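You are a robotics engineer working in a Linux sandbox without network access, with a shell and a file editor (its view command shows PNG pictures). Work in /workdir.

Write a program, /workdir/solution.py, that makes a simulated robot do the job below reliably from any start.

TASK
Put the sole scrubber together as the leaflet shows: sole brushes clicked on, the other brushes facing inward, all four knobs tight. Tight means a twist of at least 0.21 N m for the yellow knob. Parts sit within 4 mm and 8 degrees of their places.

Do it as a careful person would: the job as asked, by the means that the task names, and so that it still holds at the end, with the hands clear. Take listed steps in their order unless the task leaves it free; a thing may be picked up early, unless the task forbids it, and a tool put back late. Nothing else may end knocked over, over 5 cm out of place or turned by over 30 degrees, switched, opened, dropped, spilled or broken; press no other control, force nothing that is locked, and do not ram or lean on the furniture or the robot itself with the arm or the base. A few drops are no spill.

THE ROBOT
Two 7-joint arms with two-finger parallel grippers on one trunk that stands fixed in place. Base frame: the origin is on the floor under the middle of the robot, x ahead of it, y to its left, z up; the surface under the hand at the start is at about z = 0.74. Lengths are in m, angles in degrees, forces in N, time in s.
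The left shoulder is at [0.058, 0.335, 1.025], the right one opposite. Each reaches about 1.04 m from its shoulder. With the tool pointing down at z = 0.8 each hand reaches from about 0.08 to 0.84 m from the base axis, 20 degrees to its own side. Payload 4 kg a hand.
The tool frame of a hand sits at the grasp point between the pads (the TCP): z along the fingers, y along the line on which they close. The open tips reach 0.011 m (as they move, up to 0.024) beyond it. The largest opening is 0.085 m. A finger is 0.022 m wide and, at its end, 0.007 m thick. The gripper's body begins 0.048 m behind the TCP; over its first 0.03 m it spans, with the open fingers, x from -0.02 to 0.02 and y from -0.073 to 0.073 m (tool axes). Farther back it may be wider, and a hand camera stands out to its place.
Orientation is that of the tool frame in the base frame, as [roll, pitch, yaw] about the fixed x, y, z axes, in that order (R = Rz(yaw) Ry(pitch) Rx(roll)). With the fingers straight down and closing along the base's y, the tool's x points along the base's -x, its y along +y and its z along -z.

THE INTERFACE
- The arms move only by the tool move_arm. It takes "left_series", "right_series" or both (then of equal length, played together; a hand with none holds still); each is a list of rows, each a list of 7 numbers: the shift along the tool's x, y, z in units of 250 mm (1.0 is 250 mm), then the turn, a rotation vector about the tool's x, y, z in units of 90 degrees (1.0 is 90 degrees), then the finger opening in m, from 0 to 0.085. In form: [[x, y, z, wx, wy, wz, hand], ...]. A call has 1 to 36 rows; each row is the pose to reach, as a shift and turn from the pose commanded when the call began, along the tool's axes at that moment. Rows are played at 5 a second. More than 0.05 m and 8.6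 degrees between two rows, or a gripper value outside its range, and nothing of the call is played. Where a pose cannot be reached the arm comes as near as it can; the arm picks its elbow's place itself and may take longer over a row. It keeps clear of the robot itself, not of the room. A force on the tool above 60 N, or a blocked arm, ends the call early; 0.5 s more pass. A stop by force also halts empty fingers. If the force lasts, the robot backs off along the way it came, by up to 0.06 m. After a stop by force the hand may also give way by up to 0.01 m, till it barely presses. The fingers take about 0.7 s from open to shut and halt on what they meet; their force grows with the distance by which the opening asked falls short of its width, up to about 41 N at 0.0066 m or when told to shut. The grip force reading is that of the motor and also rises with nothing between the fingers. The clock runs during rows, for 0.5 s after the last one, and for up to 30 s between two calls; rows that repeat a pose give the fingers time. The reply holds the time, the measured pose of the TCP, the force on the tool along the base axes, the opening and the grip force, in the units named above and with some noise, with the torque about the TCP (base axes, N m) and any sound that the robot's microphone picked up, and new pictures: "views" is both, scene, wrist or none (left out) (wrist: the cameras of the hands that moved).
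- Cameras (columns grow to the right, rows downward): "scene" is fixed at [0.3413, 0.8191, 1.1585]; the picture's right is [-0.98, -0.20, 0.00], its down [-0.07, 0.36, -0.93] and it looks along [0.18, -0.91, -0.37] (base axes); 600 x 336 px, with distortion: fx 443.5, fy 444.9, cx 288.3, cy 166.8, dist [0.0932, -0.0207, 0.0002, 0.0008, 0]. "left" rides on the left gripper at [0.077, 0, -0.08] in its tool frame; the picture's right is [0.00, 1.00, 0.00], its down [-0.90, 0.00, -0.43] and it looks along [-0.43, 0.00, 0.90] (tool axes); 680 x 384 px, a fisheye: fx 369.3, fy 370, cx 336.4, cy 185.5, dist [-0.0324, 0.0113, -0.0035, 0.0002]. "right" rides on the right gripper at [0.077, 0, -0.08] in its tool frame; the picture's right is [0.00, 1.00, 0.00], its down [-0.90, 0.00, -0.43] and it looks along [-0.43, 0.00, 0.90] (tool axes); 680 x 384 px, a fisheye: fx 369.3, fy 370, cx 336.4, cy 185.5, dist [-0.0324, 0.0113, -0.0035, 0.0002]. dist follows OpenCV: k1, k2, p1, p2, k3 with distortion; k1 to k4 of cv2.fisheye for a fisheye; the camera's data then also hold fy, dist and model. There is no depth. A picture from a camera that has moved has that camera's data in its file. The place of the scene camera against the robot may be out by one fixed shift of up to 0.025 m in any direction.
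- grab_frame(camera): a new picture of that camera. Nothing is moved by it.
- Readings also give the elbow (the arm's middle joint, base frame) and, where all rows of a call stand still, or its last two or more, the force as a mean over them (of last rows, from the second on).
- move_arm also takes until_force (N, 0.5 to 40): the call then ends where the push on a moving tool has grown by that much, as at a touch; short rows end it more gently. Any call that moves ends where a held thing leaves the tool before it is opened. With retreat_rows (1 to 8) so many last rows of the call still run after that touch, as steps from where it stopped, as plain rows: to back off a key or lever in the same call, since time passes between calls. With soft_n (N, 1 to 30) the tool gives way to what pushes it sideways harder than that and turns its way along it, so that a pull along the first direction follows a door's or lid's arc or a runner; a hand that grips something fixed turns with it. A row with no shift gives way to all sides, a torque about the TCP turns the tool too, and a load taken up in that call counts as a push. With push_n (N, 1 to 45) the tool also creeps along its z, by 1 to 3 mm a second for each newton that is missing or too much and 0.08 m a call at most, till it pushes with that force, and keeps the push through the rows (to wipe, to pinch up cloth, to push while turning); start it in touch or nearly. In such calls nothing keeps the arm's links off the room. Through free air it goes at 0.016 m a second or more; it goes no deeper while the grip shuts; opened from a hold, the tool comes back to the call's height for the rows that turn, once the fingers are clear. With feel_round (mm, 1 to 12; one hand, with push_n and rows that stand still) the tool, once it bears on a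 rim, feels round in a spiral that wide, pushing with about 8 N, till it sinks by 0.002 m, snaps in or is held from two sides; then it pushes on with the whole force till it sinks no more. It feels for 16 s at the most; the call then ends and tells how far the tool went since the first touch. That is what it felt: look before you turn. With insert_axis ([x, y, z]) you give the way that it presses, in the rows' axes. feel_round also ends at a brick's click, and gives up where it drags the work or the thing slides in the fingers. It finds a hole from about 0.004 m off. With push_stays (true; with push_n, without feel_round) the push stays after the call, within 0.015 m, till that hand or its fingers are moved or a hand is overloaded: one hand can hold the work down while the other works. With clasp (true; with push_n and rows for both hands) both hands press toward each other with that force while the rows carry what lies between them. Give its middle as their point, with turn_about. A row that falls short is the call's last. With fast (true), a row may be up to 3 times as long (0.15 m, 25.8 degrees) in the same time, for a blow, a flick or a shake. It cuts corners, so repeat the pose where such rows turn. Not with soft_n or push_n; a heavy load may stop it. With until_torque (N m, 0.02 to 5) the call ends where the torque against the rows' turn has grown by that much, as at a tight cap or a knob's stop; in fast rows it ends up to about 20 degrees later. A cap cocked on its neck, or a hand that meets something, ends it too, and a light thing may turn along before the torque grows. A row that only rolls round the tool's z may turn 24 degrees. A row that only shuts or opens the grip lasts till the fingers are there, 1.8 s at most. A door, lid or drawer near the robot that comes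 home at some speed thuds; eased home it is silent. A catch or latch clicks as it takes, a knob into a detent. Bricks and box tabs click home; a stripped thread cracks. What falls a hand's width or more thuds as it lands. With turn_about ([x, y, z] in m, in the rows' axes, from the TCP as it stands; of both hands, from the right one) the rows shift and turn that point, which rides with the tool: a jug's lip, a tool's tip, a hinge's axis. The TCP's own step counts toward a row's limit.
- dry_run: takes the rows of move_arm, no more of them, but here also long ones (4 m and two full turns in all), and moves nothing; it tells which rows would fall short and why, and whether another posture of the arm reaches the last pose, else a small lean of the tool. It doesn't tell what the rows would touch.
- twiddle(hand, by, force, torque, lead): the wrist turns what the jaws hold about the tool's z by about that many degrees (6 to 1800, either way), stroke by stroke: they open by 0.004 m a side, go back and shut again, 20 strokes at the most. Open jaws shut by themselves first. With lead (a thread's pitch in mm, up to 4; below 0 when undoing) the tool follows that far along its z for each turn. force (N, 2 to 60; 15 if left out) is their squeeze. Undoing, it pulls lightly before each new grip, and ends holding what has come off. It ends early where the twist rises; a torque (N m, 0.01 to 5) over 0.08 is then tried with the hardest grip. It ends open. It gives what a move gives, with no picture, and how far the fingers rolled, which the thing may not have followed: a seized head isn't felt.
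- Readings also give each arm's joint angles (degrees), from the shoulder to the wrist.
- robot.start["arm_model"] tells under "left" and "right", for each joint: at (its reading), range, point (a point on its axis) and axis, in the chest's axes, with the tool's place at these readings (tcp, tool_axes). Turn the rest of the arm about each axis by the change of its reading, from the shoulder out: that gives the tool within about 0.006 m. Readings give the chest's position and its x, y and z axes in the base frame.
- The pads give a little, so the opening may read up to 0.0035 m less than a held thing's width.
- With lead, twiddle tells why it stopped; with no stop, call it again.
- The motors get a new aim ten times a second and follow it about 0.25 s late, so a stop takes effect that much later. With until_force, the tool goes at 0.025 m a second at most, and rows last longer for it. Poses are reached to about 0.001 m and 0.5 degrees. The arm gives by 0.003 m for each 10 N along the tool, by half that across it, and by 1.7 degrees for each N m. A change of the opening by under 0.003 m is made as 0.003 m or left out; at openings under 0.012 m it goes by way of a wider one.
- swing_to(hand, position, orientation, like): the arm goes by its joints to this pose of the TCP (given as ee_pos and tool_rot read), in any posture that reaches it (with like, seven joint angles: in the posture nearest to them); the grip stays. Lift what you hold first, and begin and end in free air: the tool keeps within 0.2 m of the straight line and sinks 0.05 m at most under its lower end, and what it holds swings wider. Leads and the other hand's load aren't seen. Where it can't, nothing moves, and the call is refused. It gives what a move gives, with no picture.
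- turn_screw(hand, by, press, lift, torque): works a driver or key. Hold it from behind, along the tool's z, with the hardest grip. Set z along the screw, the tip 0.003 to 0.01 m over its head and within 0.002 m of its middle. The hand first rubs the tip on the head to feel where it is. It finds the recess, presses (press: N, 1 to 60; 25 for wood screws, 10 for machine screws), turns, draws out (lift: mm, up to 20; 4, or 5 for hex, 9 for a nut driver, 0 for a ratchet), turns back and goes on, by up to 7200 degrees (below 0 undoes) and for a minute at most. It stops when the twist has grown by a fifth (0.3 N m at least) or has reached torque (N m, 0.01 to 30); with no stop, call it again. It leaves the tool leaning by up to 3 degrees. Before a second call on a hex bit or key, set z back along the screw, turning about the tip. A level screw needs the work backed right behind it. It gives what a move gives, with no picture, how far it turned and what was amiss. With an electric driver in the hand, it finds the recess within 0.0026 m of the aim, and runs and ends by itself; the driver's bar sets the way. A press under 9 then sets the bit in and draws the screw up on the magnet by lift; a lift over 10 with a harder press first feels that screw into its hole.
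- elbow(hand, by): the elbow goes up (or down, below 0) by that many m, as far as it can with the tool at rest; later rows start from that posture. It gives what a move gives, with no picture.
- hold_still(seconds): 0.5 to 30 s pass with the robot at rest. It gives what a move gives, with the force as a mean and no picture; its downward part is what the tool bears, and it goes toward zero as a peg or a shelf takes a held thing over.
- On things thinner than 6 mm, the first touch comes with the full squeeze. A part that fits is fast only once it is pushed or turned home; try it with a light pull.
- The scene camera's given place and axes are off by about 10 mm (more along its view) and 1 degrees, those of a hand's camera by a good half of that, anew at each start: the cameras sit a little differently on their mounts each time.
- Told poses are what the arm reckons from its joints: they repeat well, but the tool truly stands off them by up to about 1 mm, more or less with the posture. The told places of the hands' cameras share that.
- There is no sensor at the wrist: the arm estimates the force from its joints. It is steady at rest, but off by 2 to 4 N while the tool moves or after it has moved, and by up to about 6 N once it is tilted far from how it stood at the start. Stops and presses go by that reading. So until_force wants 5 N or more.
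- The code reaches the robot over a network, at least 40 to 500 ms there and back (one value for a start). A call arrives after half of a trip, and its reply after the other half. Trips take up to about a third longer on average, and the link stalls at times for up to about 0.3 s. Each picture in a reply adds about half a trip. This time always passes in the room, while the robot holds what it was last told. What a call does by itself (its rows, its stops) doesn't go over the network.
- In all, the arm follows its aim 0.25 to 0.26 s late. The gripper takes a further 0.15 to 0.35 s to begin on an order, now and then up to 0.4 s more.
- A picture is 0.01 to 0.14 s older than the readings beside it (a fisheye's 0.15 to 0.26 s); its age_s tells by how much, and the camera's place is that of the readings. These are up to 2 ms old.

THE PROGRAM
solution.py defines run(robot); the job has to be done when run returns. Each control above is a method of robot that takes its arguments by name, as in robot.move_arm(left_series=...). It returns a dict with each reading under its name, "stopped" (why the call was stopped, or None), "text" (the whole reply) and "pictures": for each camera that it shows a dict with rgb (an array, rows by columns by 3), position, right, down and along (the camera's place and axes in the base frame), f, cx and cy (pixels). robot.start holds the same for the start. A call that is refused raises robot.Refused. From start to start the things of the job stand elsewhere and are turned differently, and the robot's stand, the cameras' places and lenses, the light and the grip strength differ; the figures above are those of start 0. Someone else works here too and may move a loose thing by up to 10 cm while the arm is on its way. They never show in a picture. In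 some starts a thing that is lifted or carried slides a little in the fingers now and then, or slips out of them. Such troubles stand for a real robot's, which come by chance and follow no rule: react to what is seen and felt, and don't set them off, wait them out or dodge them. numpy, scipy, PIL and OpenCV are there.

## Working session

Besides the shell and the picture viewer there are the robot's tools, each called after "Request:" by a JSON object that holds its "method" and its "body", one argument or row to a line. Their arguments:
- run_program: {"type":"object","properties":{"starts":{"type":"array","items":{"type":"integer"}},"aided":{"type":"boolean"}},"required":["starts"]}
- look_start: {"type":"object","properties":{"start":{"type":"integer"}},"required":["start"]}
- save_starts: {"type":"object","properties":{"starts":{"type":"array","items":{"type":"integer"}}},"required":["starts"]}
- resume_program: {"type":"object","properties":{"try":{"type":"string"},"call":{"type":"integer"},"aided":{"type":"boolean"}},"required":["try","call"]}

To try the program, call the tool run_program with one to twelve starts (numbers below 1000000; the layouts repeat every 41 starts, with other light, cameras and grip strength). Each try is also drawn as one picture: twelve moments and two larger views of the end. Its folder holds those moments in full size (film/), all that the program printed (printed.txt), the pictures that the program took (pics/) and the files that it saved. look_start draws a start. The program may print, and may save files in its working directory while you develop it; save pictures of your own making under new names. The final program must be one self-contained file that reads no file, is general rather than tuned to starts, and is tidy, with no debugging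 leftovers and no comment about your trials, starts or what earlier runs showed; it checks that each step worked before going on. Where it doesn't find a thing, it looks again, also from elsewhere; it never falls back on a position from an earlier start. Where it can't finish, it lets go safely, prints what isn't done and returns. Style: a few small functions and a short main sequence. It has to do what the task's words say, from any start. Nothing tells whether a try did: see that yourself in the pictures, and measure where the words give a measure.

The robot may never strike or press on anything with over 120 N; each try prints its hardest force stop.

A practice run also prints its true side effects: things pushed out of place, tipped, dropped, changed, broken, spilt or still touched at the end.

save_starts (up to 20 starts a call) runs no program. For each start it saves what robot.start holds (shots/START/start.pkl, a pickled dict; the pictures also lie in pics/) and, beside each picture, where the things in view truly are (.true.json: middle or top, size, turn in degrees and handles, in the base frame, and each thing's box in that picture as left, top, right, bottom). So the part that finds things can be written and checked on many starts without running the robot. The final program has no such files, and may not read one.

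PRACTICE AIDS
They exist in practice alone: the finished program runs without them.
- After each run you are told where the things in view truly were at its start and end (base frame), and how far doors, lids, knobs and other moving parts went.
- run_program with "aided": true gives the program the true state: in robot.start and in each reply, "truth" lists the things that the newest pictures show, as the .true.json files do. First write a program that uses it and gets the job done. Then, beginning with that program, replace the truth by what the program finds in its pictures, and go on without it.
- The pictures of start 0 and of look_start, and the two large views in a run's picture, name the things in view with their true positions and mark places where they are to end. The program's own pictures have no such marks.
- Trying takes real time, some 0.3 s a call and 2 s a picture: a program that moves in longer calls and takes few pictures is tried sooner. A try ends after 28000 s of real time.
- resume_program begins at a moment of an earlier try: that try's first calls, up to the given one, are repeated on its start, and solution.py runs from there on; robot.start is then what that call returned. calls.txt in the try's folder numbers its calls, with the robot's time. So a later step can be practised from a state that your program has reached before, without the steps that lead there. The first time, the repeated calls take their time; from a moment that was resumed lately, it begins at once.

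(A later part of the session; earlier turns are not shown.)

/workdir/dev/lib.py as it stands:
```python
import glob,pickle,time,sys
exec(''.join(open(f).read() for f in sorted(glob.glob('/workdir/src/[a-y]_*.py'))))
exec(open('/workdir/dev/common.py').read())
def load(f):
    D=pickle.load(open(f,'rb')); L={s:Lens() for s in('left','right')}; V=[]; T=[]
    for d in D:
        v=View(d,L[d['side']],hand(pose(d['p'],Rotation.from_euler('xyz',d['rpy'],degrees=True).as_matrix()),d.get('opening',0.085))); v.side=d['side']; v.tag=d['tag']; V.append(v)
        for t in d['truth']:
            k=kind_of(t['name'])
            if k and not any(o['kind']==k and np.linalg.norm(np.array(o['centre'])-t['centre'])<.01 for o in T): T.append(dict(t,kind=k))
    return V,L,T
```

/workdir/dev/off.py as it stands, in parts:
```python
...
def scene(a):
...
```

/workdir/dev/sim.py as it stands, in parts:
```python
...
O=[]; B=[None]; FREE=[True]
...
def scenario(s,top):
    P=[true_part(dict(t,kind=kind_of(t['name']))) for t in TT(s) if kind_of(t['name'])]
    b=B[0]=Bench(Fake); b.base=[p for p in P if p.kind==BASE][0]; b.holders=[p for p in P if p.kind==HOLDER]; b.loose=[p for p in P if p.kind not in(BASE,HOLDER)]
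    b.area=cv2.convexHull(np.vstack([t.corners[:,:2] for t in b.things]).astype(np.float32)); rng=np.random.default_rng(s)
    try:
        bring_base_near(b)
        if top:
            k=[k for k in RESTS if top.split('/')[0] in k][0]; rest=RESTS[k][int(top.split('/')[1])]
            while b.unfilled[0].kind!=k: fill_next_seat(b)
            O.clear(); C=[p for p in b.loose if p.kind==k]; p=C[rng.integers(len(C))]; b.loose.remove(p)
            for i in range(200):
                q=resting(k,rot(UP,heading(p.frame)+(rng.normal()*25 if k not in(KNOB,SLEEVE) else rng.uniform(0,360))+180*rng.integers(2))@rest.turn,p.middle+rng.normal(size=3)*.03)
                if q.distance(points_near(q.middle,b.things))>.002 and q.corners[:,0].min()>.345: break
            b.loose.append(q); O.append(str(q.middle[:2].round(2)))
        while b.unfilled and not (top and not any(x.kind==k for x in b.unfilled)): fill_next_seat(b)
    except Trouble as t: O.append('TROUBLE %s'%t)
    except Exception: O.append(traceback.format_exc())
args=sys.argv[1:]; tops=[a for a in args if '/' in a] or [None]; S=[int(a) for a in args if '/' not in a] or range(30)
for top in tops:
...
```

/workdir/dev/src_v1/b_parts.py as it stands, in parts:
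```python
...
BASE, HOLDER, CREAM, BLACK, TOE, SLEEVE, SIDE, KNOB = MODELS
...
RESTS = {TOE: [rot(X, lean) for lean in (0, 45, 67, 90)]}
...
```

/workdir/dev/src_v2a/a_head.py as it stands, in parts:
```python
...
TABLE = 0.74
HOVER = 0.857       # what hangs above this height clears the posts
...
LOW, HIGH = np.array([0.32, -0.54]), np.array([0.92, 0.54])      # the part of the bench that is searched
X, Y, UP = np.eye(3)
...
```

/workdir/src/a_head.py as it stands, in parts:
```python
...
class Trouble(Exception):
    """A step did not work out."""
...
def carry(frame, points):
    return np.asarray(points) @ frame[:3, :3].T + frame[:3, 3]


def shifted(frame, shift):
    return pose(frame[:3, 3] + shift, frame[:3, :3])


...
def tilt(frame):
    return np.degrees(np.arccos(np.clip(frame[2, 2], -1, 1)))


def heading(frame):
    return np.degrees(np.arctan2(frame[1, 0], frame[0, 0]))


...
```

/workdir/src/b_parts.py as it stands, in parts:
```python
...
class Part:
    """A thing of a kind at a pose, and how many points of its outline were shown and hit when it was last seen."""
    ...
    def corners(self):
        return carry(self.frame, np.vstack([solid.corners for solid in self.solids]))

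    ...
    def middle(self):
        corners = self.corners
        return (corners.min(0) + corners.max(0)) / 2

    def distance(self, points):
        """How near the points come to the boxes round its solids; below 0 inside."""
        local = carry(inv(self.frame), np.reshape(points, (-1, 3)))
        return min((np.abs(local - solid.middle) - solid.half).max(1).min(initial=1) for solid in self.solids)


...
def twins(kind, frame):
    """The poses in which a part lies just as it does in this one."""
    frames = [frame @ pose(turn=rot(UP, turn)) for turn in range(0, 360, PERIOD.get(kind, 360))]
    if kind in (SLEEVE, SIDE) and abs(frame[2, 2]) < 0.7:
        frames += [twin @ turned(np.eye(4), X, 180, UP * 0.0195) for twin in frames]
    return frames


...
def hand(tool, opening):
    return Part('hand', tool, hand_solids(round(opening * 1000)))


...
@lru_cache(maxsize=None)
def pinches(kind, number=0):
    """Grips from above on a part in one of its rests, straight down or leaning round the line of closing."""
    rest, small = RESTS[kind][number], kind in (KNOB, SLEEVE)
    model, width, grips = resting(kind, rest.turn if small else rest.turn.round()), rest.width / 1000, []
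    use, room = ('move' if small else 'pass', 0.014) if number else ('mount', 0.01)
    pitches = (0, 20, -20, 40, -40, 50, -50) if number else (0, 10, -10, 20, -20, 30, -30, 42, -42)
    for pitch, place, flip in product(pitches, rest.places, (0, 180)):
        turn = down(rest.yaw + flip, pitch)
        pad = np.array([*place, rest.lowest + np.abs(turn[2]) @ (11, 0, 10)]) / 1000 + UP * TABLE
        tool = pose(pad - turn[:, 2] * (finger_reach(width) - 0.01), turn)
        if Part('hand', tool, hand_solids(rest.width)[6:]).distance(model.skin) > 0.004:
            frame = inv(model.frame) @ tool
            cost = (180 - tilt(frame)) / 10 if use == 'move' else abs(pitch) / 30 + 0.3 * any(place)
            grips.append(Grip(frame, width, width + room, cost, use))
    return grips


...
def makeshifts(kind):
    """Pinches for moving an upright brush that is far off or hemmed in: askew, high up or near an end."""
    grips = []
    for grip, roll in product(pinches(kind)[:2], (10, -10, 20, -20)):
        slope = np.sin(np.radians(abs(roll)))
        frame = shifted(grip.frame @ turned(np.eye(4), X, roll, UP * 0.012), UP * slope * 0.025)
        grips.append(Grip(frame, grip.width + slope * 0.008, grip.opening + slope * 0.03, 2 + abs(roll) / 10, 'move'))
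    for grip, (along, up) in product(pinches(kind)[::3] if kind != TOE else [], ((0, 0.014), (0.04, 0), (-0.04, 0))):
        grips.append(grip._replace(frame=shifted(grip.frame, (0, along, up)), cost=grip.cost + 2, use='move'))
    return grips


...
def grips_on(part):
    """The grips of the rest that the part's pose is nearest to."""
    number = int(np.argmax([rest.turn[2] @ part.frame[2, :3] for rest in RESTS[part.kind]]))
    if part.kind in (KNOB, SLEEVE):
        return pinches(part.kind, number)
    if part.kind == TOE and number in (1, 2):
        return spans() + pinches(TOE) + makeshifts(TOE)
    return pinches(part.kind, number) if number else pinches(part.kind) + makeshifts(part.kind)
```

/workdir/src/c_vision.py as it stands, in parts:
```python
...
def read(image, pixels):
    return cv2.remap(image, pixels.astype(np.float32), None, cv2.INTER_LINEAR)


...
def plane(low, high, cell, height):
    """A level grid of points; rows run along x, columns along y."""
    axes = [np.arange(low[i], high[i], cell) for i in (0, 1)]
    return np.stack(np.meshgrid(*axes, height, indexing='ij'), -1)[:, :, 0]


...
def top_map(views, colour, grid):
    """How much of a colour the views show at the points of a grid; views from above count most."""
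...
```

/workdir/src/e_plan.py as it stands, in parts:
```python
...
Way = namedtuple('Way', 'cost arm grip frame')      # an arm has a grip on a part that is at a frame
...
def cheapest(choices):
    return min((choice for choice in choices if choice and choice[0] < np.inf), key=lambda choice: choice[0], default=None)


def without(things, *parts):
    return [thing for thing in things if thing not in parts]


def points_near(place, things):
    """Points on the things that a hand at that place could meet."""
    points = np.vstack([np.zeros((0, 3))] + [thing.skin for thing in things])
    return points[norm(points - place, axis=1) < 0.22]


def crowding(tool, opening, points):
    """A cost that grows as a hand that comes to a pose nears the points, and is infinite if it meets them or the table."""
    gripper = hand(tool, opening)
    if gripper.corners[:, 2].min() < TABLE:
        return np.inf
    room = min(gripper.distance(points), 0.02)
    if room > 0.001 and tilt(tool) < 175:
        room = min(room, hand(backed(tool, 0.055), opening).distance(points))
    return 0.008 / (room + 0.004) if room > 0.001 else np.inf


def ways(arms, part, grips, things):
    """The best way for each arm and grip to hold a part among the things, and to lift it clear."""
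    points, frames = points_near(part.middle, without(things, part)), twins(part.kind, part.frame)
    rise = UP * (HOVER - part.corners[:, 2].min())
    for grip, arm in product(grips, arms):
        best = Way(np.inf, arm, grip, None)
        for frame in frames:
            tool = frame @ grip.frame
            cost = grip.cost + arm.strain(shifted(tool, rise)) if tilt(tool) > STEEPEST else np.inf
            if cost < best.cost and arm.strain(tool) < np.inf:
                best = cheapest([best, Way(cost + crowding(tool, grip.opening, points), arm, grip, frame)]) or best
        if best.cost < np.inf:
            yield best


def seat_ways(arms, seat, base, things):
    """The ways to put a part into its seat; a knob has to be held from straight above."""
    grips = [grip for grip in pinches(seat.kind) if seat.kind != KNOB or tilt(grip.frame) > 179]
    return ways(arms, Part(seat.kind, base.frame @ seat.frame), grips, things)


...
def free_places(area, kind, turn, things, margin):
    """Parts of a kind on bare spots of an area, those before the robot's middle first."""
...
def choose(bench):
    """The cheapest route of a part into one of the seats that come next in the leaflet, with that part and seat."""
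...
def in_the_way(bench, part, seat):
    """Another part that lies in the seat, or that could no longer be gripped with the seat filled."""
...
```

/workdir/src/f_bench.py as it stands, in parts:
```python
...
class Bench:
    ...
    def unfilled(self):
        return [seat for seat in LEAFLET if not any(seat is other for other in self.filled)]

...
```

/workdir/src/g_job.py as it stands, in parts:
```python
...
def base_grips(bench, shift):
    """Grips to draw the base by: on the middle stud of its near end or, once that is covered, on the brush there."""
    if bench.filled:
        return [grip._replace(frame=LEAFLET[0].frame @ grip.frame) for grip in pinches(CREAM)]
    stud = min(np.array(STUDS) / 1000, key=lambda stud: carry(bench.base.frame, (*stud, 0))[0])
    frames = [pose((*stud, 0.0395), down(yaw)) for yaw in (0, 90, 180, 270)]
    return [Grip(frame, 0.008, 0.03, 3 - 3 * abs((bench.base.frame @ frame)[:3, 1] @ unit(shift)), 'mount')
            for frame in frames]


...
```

```bash
cd /workdir && wc -l src/*.py; cat > /tmp/prof.py <<'E'
import cProfile,sys,signal,pstats
def h(*a): raise SystemExit
signal.signal(signal.SIGALRM,h); signal.alarm(25)
sys.argv=['x','0']; pr=cProfile.Profile(); pr.enable()
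try: exec(open('/workdir/dev/sim.py').read())
except SystemExit: print(O[:20],len(B[0].filled))
pr.disable(); pstats.Stats(pr).sort_stats('cumtime').print_stats(22)
E
python3 /tmp/prof.py 2>&1 | cut -c1-150 | tail -36
```

```text
   90 src/a_head.py
  205 src/b_parts.py
  328 src/c_vision.py
  155 src/d_arm.py
  179 src/e_plan.py
  115 src/f_bench.py
  315 src/g_job.py
 1387 total
['pass:toe'] 4
         2322387 function calls (2307441 primitive calls) in 24.989 seconds

   Ordered by: cumulative time
   List reduced from 2244 to 22 due to restriction <22>

   ncalls  tottime  percall  cumtime  percall filename:lineno(function)
        5    0.001    0.000   35.890    7.178 <string>:1331(fill_next_seat)
     1018    0.092    0.000   33.164    0.033 <string>:810(ways)
        1    0.000    0.000   24.997   24.997 <string>:39(scenario)
        5    0.001    0.000   22.762    4.552 <string>:923(choose)
     6365    0.054    0.000   21.207    0.003 <string>:173(distance)
    34209    0.079    0.000   20.254    0.001 {built-in method builtins.min}
    61375    5.143    0.000   20.159    0.000 <string>:176(<genexpr>)
     3320    0.042    0.000   19.279    0.006 <string>:799(crowding)
   114020   14.909    0.000   14.909    0.000 {method 'reduce' of 'numpy.ufunc' objects}
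    55242    0.064    0.000   14.662    0.000 {method 'max' of 'numpy.ndarray' objects}
       15    0.000    0.000    2.708    0.181 <string>:867(route)
        9    0.016    0.002    2.706    0.301 <string>:854(two_hands)
    12034    0.104    0.000    1.505    0.000 <string>:670(strain)
    10069    0.436    0.000    1.244    0.000 <string>:660(joints)
        4    0.001    0.000    0.792    0.198 <string>:934(in_the_way)
    13747    0.746    0.000    0.749    0.000 <string>:49(carry)
      674    0.001    0.000    0.743    0.001 {built-in method builtins.any}
        1    0.000    0.000    0.733    0.733 <string>:1(<module>)
    476/5    0.004    0.000    0.678    0.136 <frozen importlib._bootstrap>:1349(_find_and_load)
    475/5    0.003    0.000    0.677    0.135 <frozen importlib._bootstrap>:1304(_find_and_load_unlocked)
    454/6    0.002    0.000    0.676    0.113 <frozen importlib._bootstrap>:911(_load_unlocked)
```

```bash
cd /workdir && python3 - <<'E'
p='src/b_parts.py'; s=open(p).read()
s=s.replace('''        local = carry(inv(self.frame), np.reshape(points, (-1, 3)))
        return min((np.abs(local - solid.middle) - solid.half).max(1).min(initial=1) for solid in self.solids)
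''','''        local = self.frame[:3, :3].T @ np.reshape(points - self.frame[:3, 3], (-1, 3)).T
        return min((np.abs(local - solid.middle[:, None]) - solid.half[:, None]).max(0).min(initial=1)
                   for solid in self.solids)
''')
open(p,'w').write(s)
p='src/e_plan.py'; s=open(p).read()
a=s.index("def ways("); b=s.index("def seat_ways(")
s=s[:a]+'''def ways(arms, part, grips, things):
    """The easiest way for each arm and grip to hold a part among the things, and to lift it clear."""
    points, frames = points_near(part.middle, without(things, part)), twins(part.kind, part.frame)
    rise = UP * (HOVER - part.corners[:, 2].min())
    for grip, arm in product(grips, arms):
        tools = [(frame @ grip.frame, frame) for frame in frames if tilt(frame @ grip.frame) > STEEPEST]
        strains = [(arm.strain(shifted(tool, rise)), tool, frame) for tool, frame in tools]
        best = Way(np.inf, arm, grip, None)
        for strain, tool, frame in sorted(strains, key=lambda entry: entry[0]):
            if grip.cost + strain + 0.5 < best.cost and arm.strain(tool) < np.inf:
                best = cheapest([best, Way(grip.cost + strain + crowding(tool, grip.opening, points), arm, grip, frame)]) or best
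        if best.cost < np.inf:
            yield best


'''+s[b:]
s=s.replace('''    return points[norm(points - place, axis=1) < 0.22]''','''    return points[(norm(points - place, axis=1) < 0.22) & (points[:, 2] > TABLE + 0.002)]''')
open(p,'w').write(s)
E
sed -i 's/signal.alarm(25)/signal.alarm(60)/' /tmp/prof.py; OMP_NUM_THREADS=1 python3 /tmp/prof.py 2>&1 | cut -c1-130 | tail -32 | head -24
```

```text
['pass:toe'] 4
         20004881 function calls (19916374 primitive calls) in 59.953 seconds

   Ordered by: cumulative time
   List reduced from 2273 to 22 due to restriction <22>

   ncalls  tottime  percall  cumtime  percall filename:lineno(function)
      263    0.017    0.000   91.520    0.348 <string>:885(handy)
        5    0.001    0.000   61.769   12.354 <string>:1332(fill_next_seat)
        1    0.000    0.000   59.997   59.997 <string>:39(scenario)
        1    0.000    0.000   57.044   57.044 <string>:1169(relocate)
        1    0.000    0.000   55.635   55.635 <string>:893(removal)
    14064    1.385    0.000   55.203    0.004 <string>:811(ways)
268080/220192    0.390    0.000   30.301    0.000 {built-in method builtins.min}
    31776    0.259    0.000   22.498    0.001 <string>:800(crowding)
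    43553    4.020    0.000   20.174    0.000 <string>:173(distance)
   190346    1.331    0.000   19.174    0.000 <string>:671(strain)
36192/26347    0.076    0.000   16.047    0.001 <string>:786(cheapest)
65848/50055    0.066    0.000   15.928    0.000 <string>:787(<genexpr>)
     3621    0.039    0.000   15.870    0.004 <string>:836(same_hand)
     3753    0.013    0.000   15.750    0.004 <string>:902(<genexpr>)
   137358    5.379    0.000   15.701    0.000 <string>:661(joints)
   429456   10.666    0.000   15.672    0.000 <string>:176(<genexpr>)
   335946    1.332    0.000    8.351    0.000 <string>:39(rot)
```

```bash
cd /workdir && sed -i -e 's/def pinches(kind, number=0)/def pinches(kind, number)/' -e 's/pinches(kind)/pinches(kind, 0)/g' -e 's/pinches(TOE)/pinches(TOE, 0)/g' -e 's/pinches(seat.kind)/pinches(seat.kind, 0)/' -e 's/pinches(CREAM)/pinches(CREAM, 0)/' src/*.py && export OMP_NUM_THREADS=1 && (timeout 400 python3 dev/sim.py $(seq 0 14) > /tmp/a.txt 2>&1 & timeout 400 python3 dev/sim.py $(seq 15 29) > /tmp/b.txt 2>&1; wait; cat /tmp/a.txt /tmp/b.txt)
```

```text
 0 Traceback (most recent call last):
  File "/workdir/dev/sim.py", line 53, in scenario
    while b.unfilled and not (top and not any(x.kind==k for x in b.unfilled)): fill_next_seat(b)
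                                                                               ~~~~~~~~~~~~~~^^^
  File "<string>", line 1335, in fill_next_seat
  File "<string>", line 927, in choose
  File "<string>", line 833, in pick_ways
  File "<string>", line 294, in grips_on
TypeError: pinches() missing 1 required positional argument: 'number'
 0s
 1 move:knob(t0,p0) DRAG5 Traceback (most recent call last):
  File "/workdir/dev/sim.py", line 53, in scenario
    while b.unfilled and not (top and not any(x.kind==k for x in b.unfilled)): fill_next_seat(b)
                                                                               ~~~~~~~~~~~~~~^^^
  File "<string>", line 1335, in fill_next_seat
  File "<string>", line 927, in choose
  File "<string>", line 833, in pick_ways
  File "<string>", line 294, in grips_on
TypeError: pinches() missing 1 required positional argument: 'number'
 1s
 2 Traceback (most recent call last):
  File "/workdir/dev/sim.py", line 53, in scenario
    while b.unfilled and not (top and not any(x.kind==k for x in b.unfilled)): fill_next_seat(b)
                                                                               ~~~~~~~~~~~~~~^^^
  File "<string>", line 1335, in fill_next_seat
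  File "<string>", line 927, in choose
  File "<string>", line 833, in pick_ways
  File "<string>", line 294, in grips_on
TypeError: pinches() missing 1 required positional argument: 'number'
 0s
 3 Traceback (most recent call last):
  File "/workdir/dev/sim.py", line 53, in scenario
    while b.unfilled and not (top and not any(x.kind==k for x in b.unfilled)): fill_next_seat(b)
                                                                               ~~~~~~~~~~~~~~^^^
  File "<string>", line 1335, in fill_next_seat
  File "<string>", line 927, in choose
  File "<string>", line 833, in pick_ways
  File "<string>", line 294, in grips_on
TypeError: pinches() missing 1 required positional argument: 'number'
 0s
 4 DRAG1 Traceback (most recent call last):
  File "/workdir/dev/sim.py", line 53, in scenario
    while b.unfilled and not (top and not any(x.kind==k for x in b.unfilled)): fill_next_seat(b)
                                                                               ~~~~~~~~~~~~~~^^^
  File "<string>", line 1335, in fill_next_seat
  File "<string>", line 927, in choose
  File "<string>", line 833, in pick_ways
  File "<string>", line 294, in grips_on
TypeError: pinches() missing 1 required positional argument: 'number'
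 0s
 5 move:sleeve(t0,p0) DRAG2 Traceback (most recent call last):
  File "/workdir/dev/sim.py", line 53, in scenario
    while b.unfilled and not (top and not any(x.kind==k for x in b.unfilled)): fill_next_seat(b)
                                                                               ~~~~~~~~~~~~~~^^^
  File "<string>", line 1335, in fill_next_seat
  File "<string>", line 927, in choose
  File "<string>", line 833, in pick_ways
  File "<string>", line 294, in grips_on
TypeError: pinches() missing 1 required positional argument: 'number'
 1s
 6 Traceback (most recent call last):
  File "/workdir/dev/sim.py", line 53, in scenario
    while b.unfilled and not (top and not any(x.kind==k for x in b.unfilled)): fill_next_seat(b)
                                                                               ~~~~~~~~~~~~~~^^^
  File "<string>", line 1335, in fill_next_seat
  File "<string>", line 927, in choose
  File "<string>", line 833, in pick_ways
  File "<string>", line 294, in grips_on
TypeError: pinches() missing 1 required positional argument: 'number'
 0s
 7 TROUBLE there is no room to put the toe brush down 12s
 8 Traceback (most recent call last):
  File "/workdir/dev/sim.py", line 53, in scenario
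    while b.unfilled and not (top and not any(x.kind==k for x in b.unfilled)): fill_next_seat(b)
                                                                               ~~~~~~~~~~~~~~^^^
  File "<string>", line 1335, in fill_next_seat
  File "<string>", line 927, in choose
  File "<string>", line 833, in pick_ways
  File "<string>", line 294, in grips_on
TypeError: pinches() missing 1 required positional argument: 'number'
 0s
 9 Traceback (most recent call last):
  File "/workdir/dev/sim.py", line 53, in scenario
    while b.unfilled and not (top and not any(x.kind==k for x in b.unfilled)): fill_next_seat(b)
                                                                               ~~~~~~~~~~~~~~^^^
  File "<string>", line 1335, in fill_next_seat
  File "<string>", line 927, in choose
  File "<string>", line 833, in pick_ways
  File "<string>", line 294, in grips_on
TypeError: pinches() missing 1 required positional argument: 'number'
 0s
 10 move:sleeve(t0,p0) move:sleeve(t0,p0) move:sleeve(t0,p0) move:knob(t0,p0) DRAG8 Traceback (most recent call last):
  File "/workdir/dev/sim.py", line 53, in scenario
    while b.unfilled and not (top and not any(x.kind==k for x in b.unfilled)): fill_next_seat(b)
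                                                                               ~~~~~~~~~~~~~~^^^
  File "<string>", line 1335, in fill_next_seat
  File "<string>", line 927, in choose
  File "<string>", line 833, in pick_ways
  File "<string>", line 294, in grips_on
TypeError: pinches() missing 1 required positional argument: 'number'
 5s
 11 move:knob(t0,p0) DRAG4 Traceback (most recent call last):
  File "/workdir/dev/sim.py", line 53, in scenario
    while b.unfilled and not (top and not any(x.kind==k for x in b.unfilled)): fill_next_seat(b)
                                                                               ~~~~~~~~~~~~~~^^^
  File "<string>", line 1335, in fill_next_seat
  File "<string>", line 927, in choose
  File "<string>", line 833, in pick_ways
  File "<string>", line 294, in grips_on
TypeError: pinches() missing 1 required positional argument: 'number'
 1s
 12 move:knob(t0,p0) DRAG2 Traceback (most recent call last):
  File "/workdir/dev/sim.py", line 53, in scenario
    while b.unfilled and not (top and not any(x.kind==k for x in b.unfilled)): fill_next_seat(b)
                                                                               ~~~~~~~~~~~~~~^^^
  File "<string>", line 1335, in fill_next_seat
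  File "<string>", line 927, in choose
  File "<string>", line 833, in pick_ways
  File "<string>", line 294, in grips_on
TypeError: pinches() missing 1 required positional argument: 'number'
 0s
 13 Traceback (most recent call last):
  File "/workdir/dev/sim.py", line 53, in scenario
    while b.unfilled and not (top and not any(x.kind==k for x in b.unfilled)): fill_next_seat(b)
                                                                               ~~~~~~~~~~~~~~^^^
  File "<string>", line 1335, in fill_next_seat
  File "<string>", line 927, in choose
  File "<string>", line 833, in pick_ways
  File "<string>", line 294, in grips_on
TypeError: pinches() missing 1 required positional argument: 'number'
 0s
 14 move:sleeve(t0,p0) move:knob(t0,p0) DRAG4 Traceback (most recent call last):
  File "/workdir/dev/sim.py", line 53, in scenario
    while b.unfilled and not (top and not any(x.kind==k for x in b.unfilled)): fill_next_seat(b)
                                                                               ~~~~~~~~~~~~~~^^^
  File "<string>", line 1335, in fill_next_seat
  File "<string>", line 927, in choose
  File "<string>", line 833, in pick_ways
  File "<string>", line 294, in grips_on
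TypeError: pinches() missing 1 required positional argument: 'number'
 2s
 15 move:knob(t0,p0) DRAG5 Traceback (most recent call last):
  File "/workdir/dev/sim.py", line 53, in scenario
    while b.unfilled and not (top and not any(x.kind==k for x in b.unfilled)): fill_next_seat(b)
                                                                               ~~~~~~~~~~~~~~^^^
  File "<string>", line 1335, in fill_next_seat
  File "<string>", line 927, in choose
  File "<string>", line 833, in pick_ways
  File "<string>", line 294, in grips_on
TypeError: pinches() missing 1 required positional argument: 'number'
 1s
 16 Traceback (most recent call last):
  File "/workdir/dev/sim.py", line 53, in scenario
    while b.unfilled and not (top and not any(x.kind==k for x in b.unfilled)): fill_next_seat(b)
                                                                               ~~~~~~~~~~~~~~^^^
  File "<string>", line 1335, in fill_next_seat
  File "<string>", line 927, in choose
  File "<string>", line 833, in pick_ways
  File "<string>", line 294, in grips_on
TypeError: pinches() missing 1 required positional argument: 'number'
 0s
 17 Traceback (most recent call last):
  File "/workdir/dev/sim.py", line 53, in scenario
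    while b.unfilled and not (top and not any(x.kind==k for x in b.unfilled)): fill_next_seat(b)
                                                                               ~~~~~~~~~~~~~~^^^
  File "<string>", line 1335, in fill_next_seat
  File "<string>", line 927, in choose
  File "<string>", line 833, in pick_ways
  File "<string>", line 294, in grips_on
TypeError: pinches() missing 1 required positional argument: 'number'
 0s
 18 Traceback (most recent call last):
  File "/workdir/dev/sim.py", line 53, in scenario
    while b.unfilled and not (top and not any(x.kind==k for x in b.unfilled)): fill_next_seat(b)
                                                                               ~~~~~~~~~~~~~~^^^
  File "<string>", line 1335, in fill_next_seat
  File "<string>", line 927, in choose
  File "<string>", line 833, in pick_ways
  File "<string>", line 294, in grips_on
TypeError: pinches() missing 1 required positional argument: 'number'
 0s
 19 Traceback (most recent call last):
  File "/workdir/dev/sim.py", line 53, in scenario
    while b.unfilled and not (top and not any(x.kind==k for x in b.unfilled)): fill_next_seat(b)
                                                                               ~~~~~~~~~~~~~~^^^
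  File "<string>", line 1335, in fill_next_seat
  File "<string>", line 927, in choose
  File "<string>", line 833, in pick_ways
  File "<string>", line 294, in grips_on
TypeError: pinches() missing 1 required positional argument: 'number'
 0s
 20 Traceback (most recent call last):
  File "/workdir/dev/sim.py", line 53, in scenario
    while b.unfilled and not (top and not any(x.kind==k for x in b.unfilled)): fill_next_seat(b)
                                                                               ~~~~~~~~~~~~~~^^^
  File "<string>", line 1335, in fill_next_seat
  File "<string>", line 927, in choose
  File "<string>", line 833, in pick_ways
  File "<string>", line 294, in grips_on
TypeError: pinches() missing 1 required positional argument: 'number'
 0s
 21 Traceback (most recent call last):
  File "/workdir/dev/sim.py", line 53, in scenario
    while b.unfilled and not (top and not any(x.kind==k for x in b.unfilled)): fill_next_seat(b)
                                                                               ~~~~~~~~~~~~~~^^^
  File "<string>", line 1335, in fill_next_seat
  File "<string>", line 927, in choose
  File "<string>", line 833, in pick_ways
  File "<string>", line 294, in grips_on
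TypeError: pinches() missing 1 required positional argument: 'number'
 0s
 22 Traceback (most recent call last):
  File "/workdir/dev/sim.py", line 53, in scenario
    while b.unfilled and not (top and not any(x.kind==k for x in b.unfilled)): fill_next_seat(b)
                                                                               ~~~~~~~~~~~~~~^^^
  File "<string>", line 1335, in fill_next_seat
  File "<string>", line 927, in choose
  File "<string>", line 833, in pick_ways
  File "<string>", line 294, in grips_on
TypeError: pinches() missing 1 required positional argument: 'number'
 0s
 23 move:knob(t0,p0) move:knob(t0,p0) DRAG4 Traceback (most recent call last):
  File "/workdir/dev/sim.py", line 53, in scenario
    while b.unfilled and not (top and not any(x.kind==k for x in b.unfilled)): fill_next_seat(b)
                                                                               ~~~~~~~~~~~~~~^^^
  File "<string>", line 1335, in fill_next_seat
  File "<string>", line 927, in choose
  File "<string>", line 833, in pick_ways
  File "<string>", line 294, in grips_on
TypeError: pinches() missing 1 required positional argument: 'number'
 2s
 24 Traceback (most recent call last):
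  File "/workdir/dev/sim.py", line 53, in scenario
    while b.unfilled and not (top and not any(x.kind==k for x in b.unfilled)): fill_next_seat(b)
                                                                               ~~~~~~~~~~~~~~^^^
  File "<string>", line 1335, in fill_next_seat
  File "<string>", line 927, in choose
  File "<string>", line 833, in pick_ways
  File "<string>", line 294, in grips_on
TypeError: pinches() missing 1 required positional argument: 'number'
 0s
 25 Traceback (most recent call last):
  File "/workdir/dev/sim.py", line 53, in scenario
    while b.unfilled and not (top and not any(x.kind==k for x in b.unfilled)): fill_next_seat(b)
                                                                               ~~~~~~~~~~~~~~^^^
  File "<string>", line 1335, in fill_next_seat
  File "<string>", line 927, in choose
  File "<string>", line 833, in pick_ways
  File "<string>", line 294, in grips_on
TypeError: pinches() missing 1 required positional argument: 'number'
 0s
 26 DRAG1 Traceback (most recent call last):
  File "/workdir/dev/sim.py", line 53, in scenario
    while b.unfilled and not (top and not any(x.kind==k for x in b.unfilled)): fill_next_seat(b)
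                                                                               ~~~~~~~~~~~~~~^^^
  File "<string>", line 1335, in fill_next_seat
  File "<string>", line 927, in choose
  File "<string>", line 833, in pick_ways
  File "<string>", line 294, in grips_on
TypeError: pinches() missing 1 required positional argument: 'number'
 0s
 27 DRAG3 Traceback (most recent call last):
  File "/workdir/dev/sim.py", line 53, in scenario
    while b.unfilled and not (top and not any(x.kind==k for x in b.unfilled)): fill_next_seat(b)
                                                                               ~~~~~~~~~~~~~~^^^
  File "<string>", line 1335, in fill_next_seat
  File "<string>", line 927, in choose
  File "<string>", line 833, in pick_ways
  File "<string>", line 294, in grips_on
TypeError: pinches() missing 1 required positional argument: 'number'
 0s
 28 Traceback (most recent call last):
  File "/workdir/dev/sim.py", line 53, in scenario
    while b.unfilled and not (top and not any(x.kind==k for x in b.unfilled)): fill_next_seat(b)
                                                                               ~~~~~~~~~~~~~~^^^
  File "<string>", line 1335, in fill_next_seat
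  File "<string>", line 927, in choose
  File "<string>", line 833, in pick_ways
  File "<string>", line 294, in grips_on
TypeError: pinches() missing 1 required positional argument: 'number'
 0s
 29 Traceback (most recent call last):
  File "/workdir/dev/sim.py", line 53, in scenario
    while b.unfilled and not (top and not any(x.kind==k for x in b.unfilled)): fill_next_seat(b)
                                                                               ~~~~~~~~~~~~~~^^^
  File "<string>", line 1335, in fill_next_seat
  File "<string>", line 927, in choose
  File "<string>", line 833, in pick_ways
  File "<string>", line 294, in grips_on
TypeError: pinches() missing 1 required positional argument: 'number'
 0s
```

```bash
cd /workdir && sed -i 's/pinches(part.kind) + /pinches(part.kind, 0) + /' src/b_parts.py && sed -i 's/O.append(traceback.format_exc())/O.append(traceback.format_exc()[-160:].replace("\\n"," "))/' dev/sim.py && export OMP_NUM_THREADS=1 && timeout 100 python3 dev/sim.py 0 && (timeout 450 python3 dev/sim.py $(seq 1 14) > /tmp/a.txt 2>&1 & timeout 450 python3 dev/sim.py $(seq 15 29) > /tmp/b.txt 2>&1; wait; cat /tmp/a.txt /tmp/b.txt | cut -c1-200)
```

```text
 0 pass:toe 7s
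 1 move:knob(t0,p0) DRAG5 move:black(t0,p0) move:black(t0,p0) move:black(t0,p0) move:black(t0,p0) move:black(t0,p0) move:black(t0,p0) TROUBLE there is no way to bring a black sole brush to its place 1
 2 pass:toe 8s
 3 move:black(t0,p30) pass:toe move:knob(t0,p0) 8s
 4 DRAG1 move:black(t0,p10) move:black(t0,p0) move:black(t0,p0) move:black(t0,p0) move:black(t0,p0) move:black(t0,p0) TROUBLE there is no way to bring a black sole brush to its place 18s
 5 move:sleeve(t0,p0) DRAG2 move:black(t0,p20) 8s
 6 move:black(t0,p0) move:black(t0,p0) move:black(t0,p0) move:black(t0,p0) move:black(t0,p0) move:black(t0,p0) TROUBLE there is no way to bring a black sole brush to its place 12s
 7 TROUBLE there is no room to put the toe brush down 12s
 8 6s
 9 pass:toe 5s
 10 move:sleeve(t0,p0) move:sleeve(t0,p0) move:sleeve(t0,p0) move:knob(t0,p0) DRAG8 move:black(t0,p0) pass:toe 13s
 11 move:knob(t0,p0) DRAG4 move:side(t0,p10) 7s
 12 move:knob(t0,p0) DRAG2 6s
 13 move:black(t0,p10) move:black(t0,p0) move:black(t0,p0) move:black(t0,p0) move:black(t0,p0) move:black(t0,p0) TROUBLE there is no way to bring a black sole brush to its place 9s
 14 move:sleeve(t0,p0) move:knob(t0,p0) DRAG4 pass:toe move:knob(t0,p10) 8s
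 15 move:knob(t0,p0) DRAG5 move:black(t0,p0) move:black(t0,p0) move:black(t0,p0) move:black(t0,p0) move:black(t0,p0) move:black(t0,p0) TROUBLE there is no way to bring a black sole brush to its place 
 16 pass:toe 7s
 17 move:black(t0,p0) move:black(t0,p0) move:black(t0,p0) move:black(t0,p0) move:black(t0,p0) move:black(t0,p0) TROUBLE there is no way to bring a black sole brush to its place 13s
 18 pass:toe 6s
 19 move:black(t0,p10) move:black(t0,p10) move:black(t0,p0) move:black(t0,p0) move:black(t0,p0) move:black(t0,p0) TROUBLE there is no way to bring a black sole brush to its place 9s
 20 move:knob(t0,p0) 6s
 21 move:black(t0,p20) 8s
 22 7s
 23 move:knob(t0,p0) move:knob(t0,p0) DRAG4 move:toe(t0,p20) move:side(t0,p20) 8s
 24 move:black(t0,p0) move:black(t0,p0) move:black(t0,p0) move:black(t0,p0) move:black(t0,p0) move:black(t0,p0) move:black(t0,p0) TROUBLE there is no way to bring a black sole brush to its place 14s
 25 move:black(t0,p0) move:black(t0,p0) move:black(t0,p0) move:black(t0,p0) move:black(t0,p0) move:black(t0,p0) TROUBLE there is no way to bring a black sole brush to its place 15s
 26 DRAG1 move:black(t0,p0) move:black(t0,p0) move:black(t0,p0) move:black(t0,p0) move:black(t0,p0) move:black(t0,p0) TROUBLE there is no way to bring a black sole brush to its place 13s
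 27 DRAG3 move:black(t0,p0) move:black(t0,p10) move:black(t0,p10) move:black(t0,p10) move:black(t0,p10) move:black(t0,p10) TROUBLE there is no way to bring a black sole brush to its place 12s
 28 move:black(t0,p0) move:black(t0,p10) move:black(t0,p10) move:black(t0,p10) move:black(t0,p10) move:black(t0,p10) TROUBLE there is no way to bring a black sole brush to its place 14s
 29 pass:toe move:side(t0,p0) move:knob(t0,p10) 6s
```

```bash
cd /workdir && cat > /tmp/d.py <<'E'
import sys; sys.argv=['x']; src=open('/workdir/dev/sim.py').read(); exec(src[:src.index('args=sys.argv')])
class Stop(Exception): pass
def relocate(b,part,base):
    print('reloc',part.kind,part.middle,len(b.filled), b.base.middle, heading(b.base.frame))
    for seat in b.unfilled[:2]:
        for th in ([b.base],b.things): print(seat.kind,[(w.arm.side[0],round(180-tilt(w.grip.frame)),round(w.cost,1)) for w in seat_ways(b.arms,seat,b.base,th)][:8])
    c=choose(b); print(c and (c[0].cost,c[1].middle), in_the_way(b,c[1],c[2]) if c else None)
    seat=b.unfilled[0]
    for g in pinches(BLACK,0)[:1]:
        t=b.base.frame@seat.frame@g.frame
        print([(x.kind,round(hand(t,g.opening).distance(x.skin),4)) for x in b.things if x.kind in(BASE,CREAM,BLACK)])
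    raise Trouble('x')
for s in (6,17): scenario(s,None)
E
python3 /tmp/d.py
```

```text
reloc black sole brush [0.717  0.149  0.7565] 1 [ 0.636 -0.016  0.792] -89.0
black sole brush [('l', 0, np.float64(1.4)), ('r', 0, np.float64(1.1)), ('l', 0, np.float64(1.4)), ('r', 0, np.float64(1.1)), ('l', 0, np.float64(1.7)), ('r', 0, np.float64(1.5)), ('l', 0, np.float64(1.7)), ('r', 0, np.float64(1.5))]
black sole brush []
black sole brush [('l', 0, np.float64(1.1)), ('r', 0, np.float64(1.2)), ('l', 0, np.float64(1.1)), ('r', 0, np.float64(1.2)), ('l', 0, np.float64(1.5)), ('r', 0, np.float64(1.7)), ('l', 0, np.float64(1.5)), ('r', 0, np.float64(1.6))]
black sole brush []
None None
[('base', np.float64(0.005)), ('black sole brush', np.float64(0.127)), ('black sole brush', np.float64(0.1988)), ('cream sole brush', np.float64(0.001))]
reloc black sole brush [0.694  0.096  0.7565] 2 [ 0.583 -0.08   0.792] -94.0
black sole brush [('l', 0, np.float64(1.1)), ('r', 0, np.float64(1.1)), ('l', 0, np.float64(1.1)), ('r', 0, np.float64(1.1)), ('l', 0, np.float64(1.5)), ('r', 0, np.float64(1.4)), ('l', 0, np.float64(1.5)), ('r', 0, np.float64(1.4))]
black sole brush []
toe brush [('r', 0, np.float64(0.7)), ('r', 0, np.float64(0.7)), ('r', 0, np.float64(0.9)), ('r', 0, np.float64(0.9)), ('r', 0, np.float64(1.0)), ('r', 0, np.float64(1.0)), ('r', 0, np.float64(0.9)), ('r', 0, np.float64(0.9))]
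toe brush [('r', 0, np.float64(0.7)), ('r', 0, np.float64(0.7)), ('r', 0, np.float64(0.9)), ('r', 0, np.float64(0.9)), ('r', 0, np.float64(1.0)), ('r', 0, np.float64(1.0)), ('r', 0, np.float64(0.9)), ('r', 0, np.float64(0.9))]
None None
[('base', np.float64(0.005)), ('black sole brush', np.float64(0.0648)), ('cream sole brush', np.float64(0.001)), ('black sole brush', np.float64(0.031))]
```

```bash
cd /workdir && python3 - <<'E'
p='src/e_plan.py'; s=open(p).read()
s=s.replace("room > 0.001","room > 0.0005")
open(p,'w').write(s)
E
cat > /tmp/d.py <<'E'
import sys; sys.argv=['x']; src=open('/workdir/dev/sim.py').read(); exec(src[:src.index('args=sys.argv')])
def removal(b,kind,picks,base):
    print(kind,[(w.arm.side[0],w.grip.width,w.grip.use,round(w.cost,1)) for w in picks][:10], b.base.middle, base.middle, b.area.reshape(-1,2).round(2).tolist())
    print([(p.kind[:5],p.middle[:2].round(2).tolist()) for p in b.loose+b.holders])
    fin=[*b.things,base]+[Part(seat.kind, base.frame @ seat.frame) for seat in b.unfilled]
    for m in (.022,.012): print([len(list(free_places(b.area,kind,r.turn,fin,m))) for r in RESTS[kind]])
    raise Trouble('x')
for s in (7,): scenario(s,None)
E
python3 /tmp/d.py
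```

```text
toe brush [('l', 0.085, 'pass', np.float64(1.6)), ('l', 0.085, 'pass', np.float64(2.2)), ('l', 0.085, 'pass', np.float64(2.3)), ('l', 0.085, 'pass', np.float64(3.0)), ('l', 0.085, 'pass', np.float64(3.0))] [ 0.662 -0.078  0.792] [ 0.6348 -0.0644  0.792 ] [[0.8199999928474426, -0.4300000071525574], [0.7900000214576721, 0.12999999523162842], [0.7799999713897705, 0.1599999964237213], [0.7599999904632568, 0.25999999046325684], [0.6100000143051147, 0.25999999046325684], [0.41999998688697815, 0.1599999964237213], [0.4099999964237213, 0.14000000059604645], [0.41999998688697815, -0.20000000298023224], [0.4300000071525574, -0.3499999940395355], [0.4399999976158142, -0.36000001430511475], [0.7900000214576721, -0.4699999988079071], [0.8100000023841858, -0.44999998807907104]]
[('toe b', [0.55, 0.07]), ('side ', [0.69, -0.25]), ('side ', [0.75, -0.4]), ('sleev', [0.54, -0.23]), ('sleev', [0.48, -0.15]), ('sleev', [0.55, -0.32]), ('sleev', [0.44, -0.04]), ('black', [0.69, 0.08]), ('cream', [0.69, 0.25]), ('black', [0.71, 0.14]), ('knob', [0.43, 0.15]), ('knob', [0.5, 0.18]), ('knob', [0.44, -0.2]), ('knob', [0.45, -0.34])]
[71, 0, 0, 0]
[336, 18, 17, 18]
```

```bash
cd /workdir && cat > dev/t17.py <<'E'
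# t17.py SCENE.. : rectified colour top views
exec(open('/workdir/dev/off.py').read())
ims=[]
for a in sys.argv[1:]:
    V,T,known=scene(a); c=.003
    grid=plane(LOW-.04,HIGH+.06,c,TABLE)
    for v in V:
        for i,k in enumerate('rgb'): v.colours[k]=v.picture['rgb'][...,i].astype(np.float32)
    im=np.dstack([top_map(V,k,grid) for k in 'bgr']).clip(0,255).astype(np.uint8)
    for y in (-.3,.3): im[:,int((y-LOW[1]+.04)/c)]=(0,0,255)
    im[int((.4-LOW[0]+.04)/c)]=(0,0,255)
    ims.append(im[::-1,::-1])
while len(ims)%3: ims.append(ims[0]*0)
cv2.imwrite('dev/a.png',np.vstack([np.hstack(ims[i:i+3]) for i in range(0,len(ims),3)]))
E
python3 dev/t17.py data/s{1,3,5,7,9,13,14,19,23,41,57}.pkl
```

```text
(no output)
```

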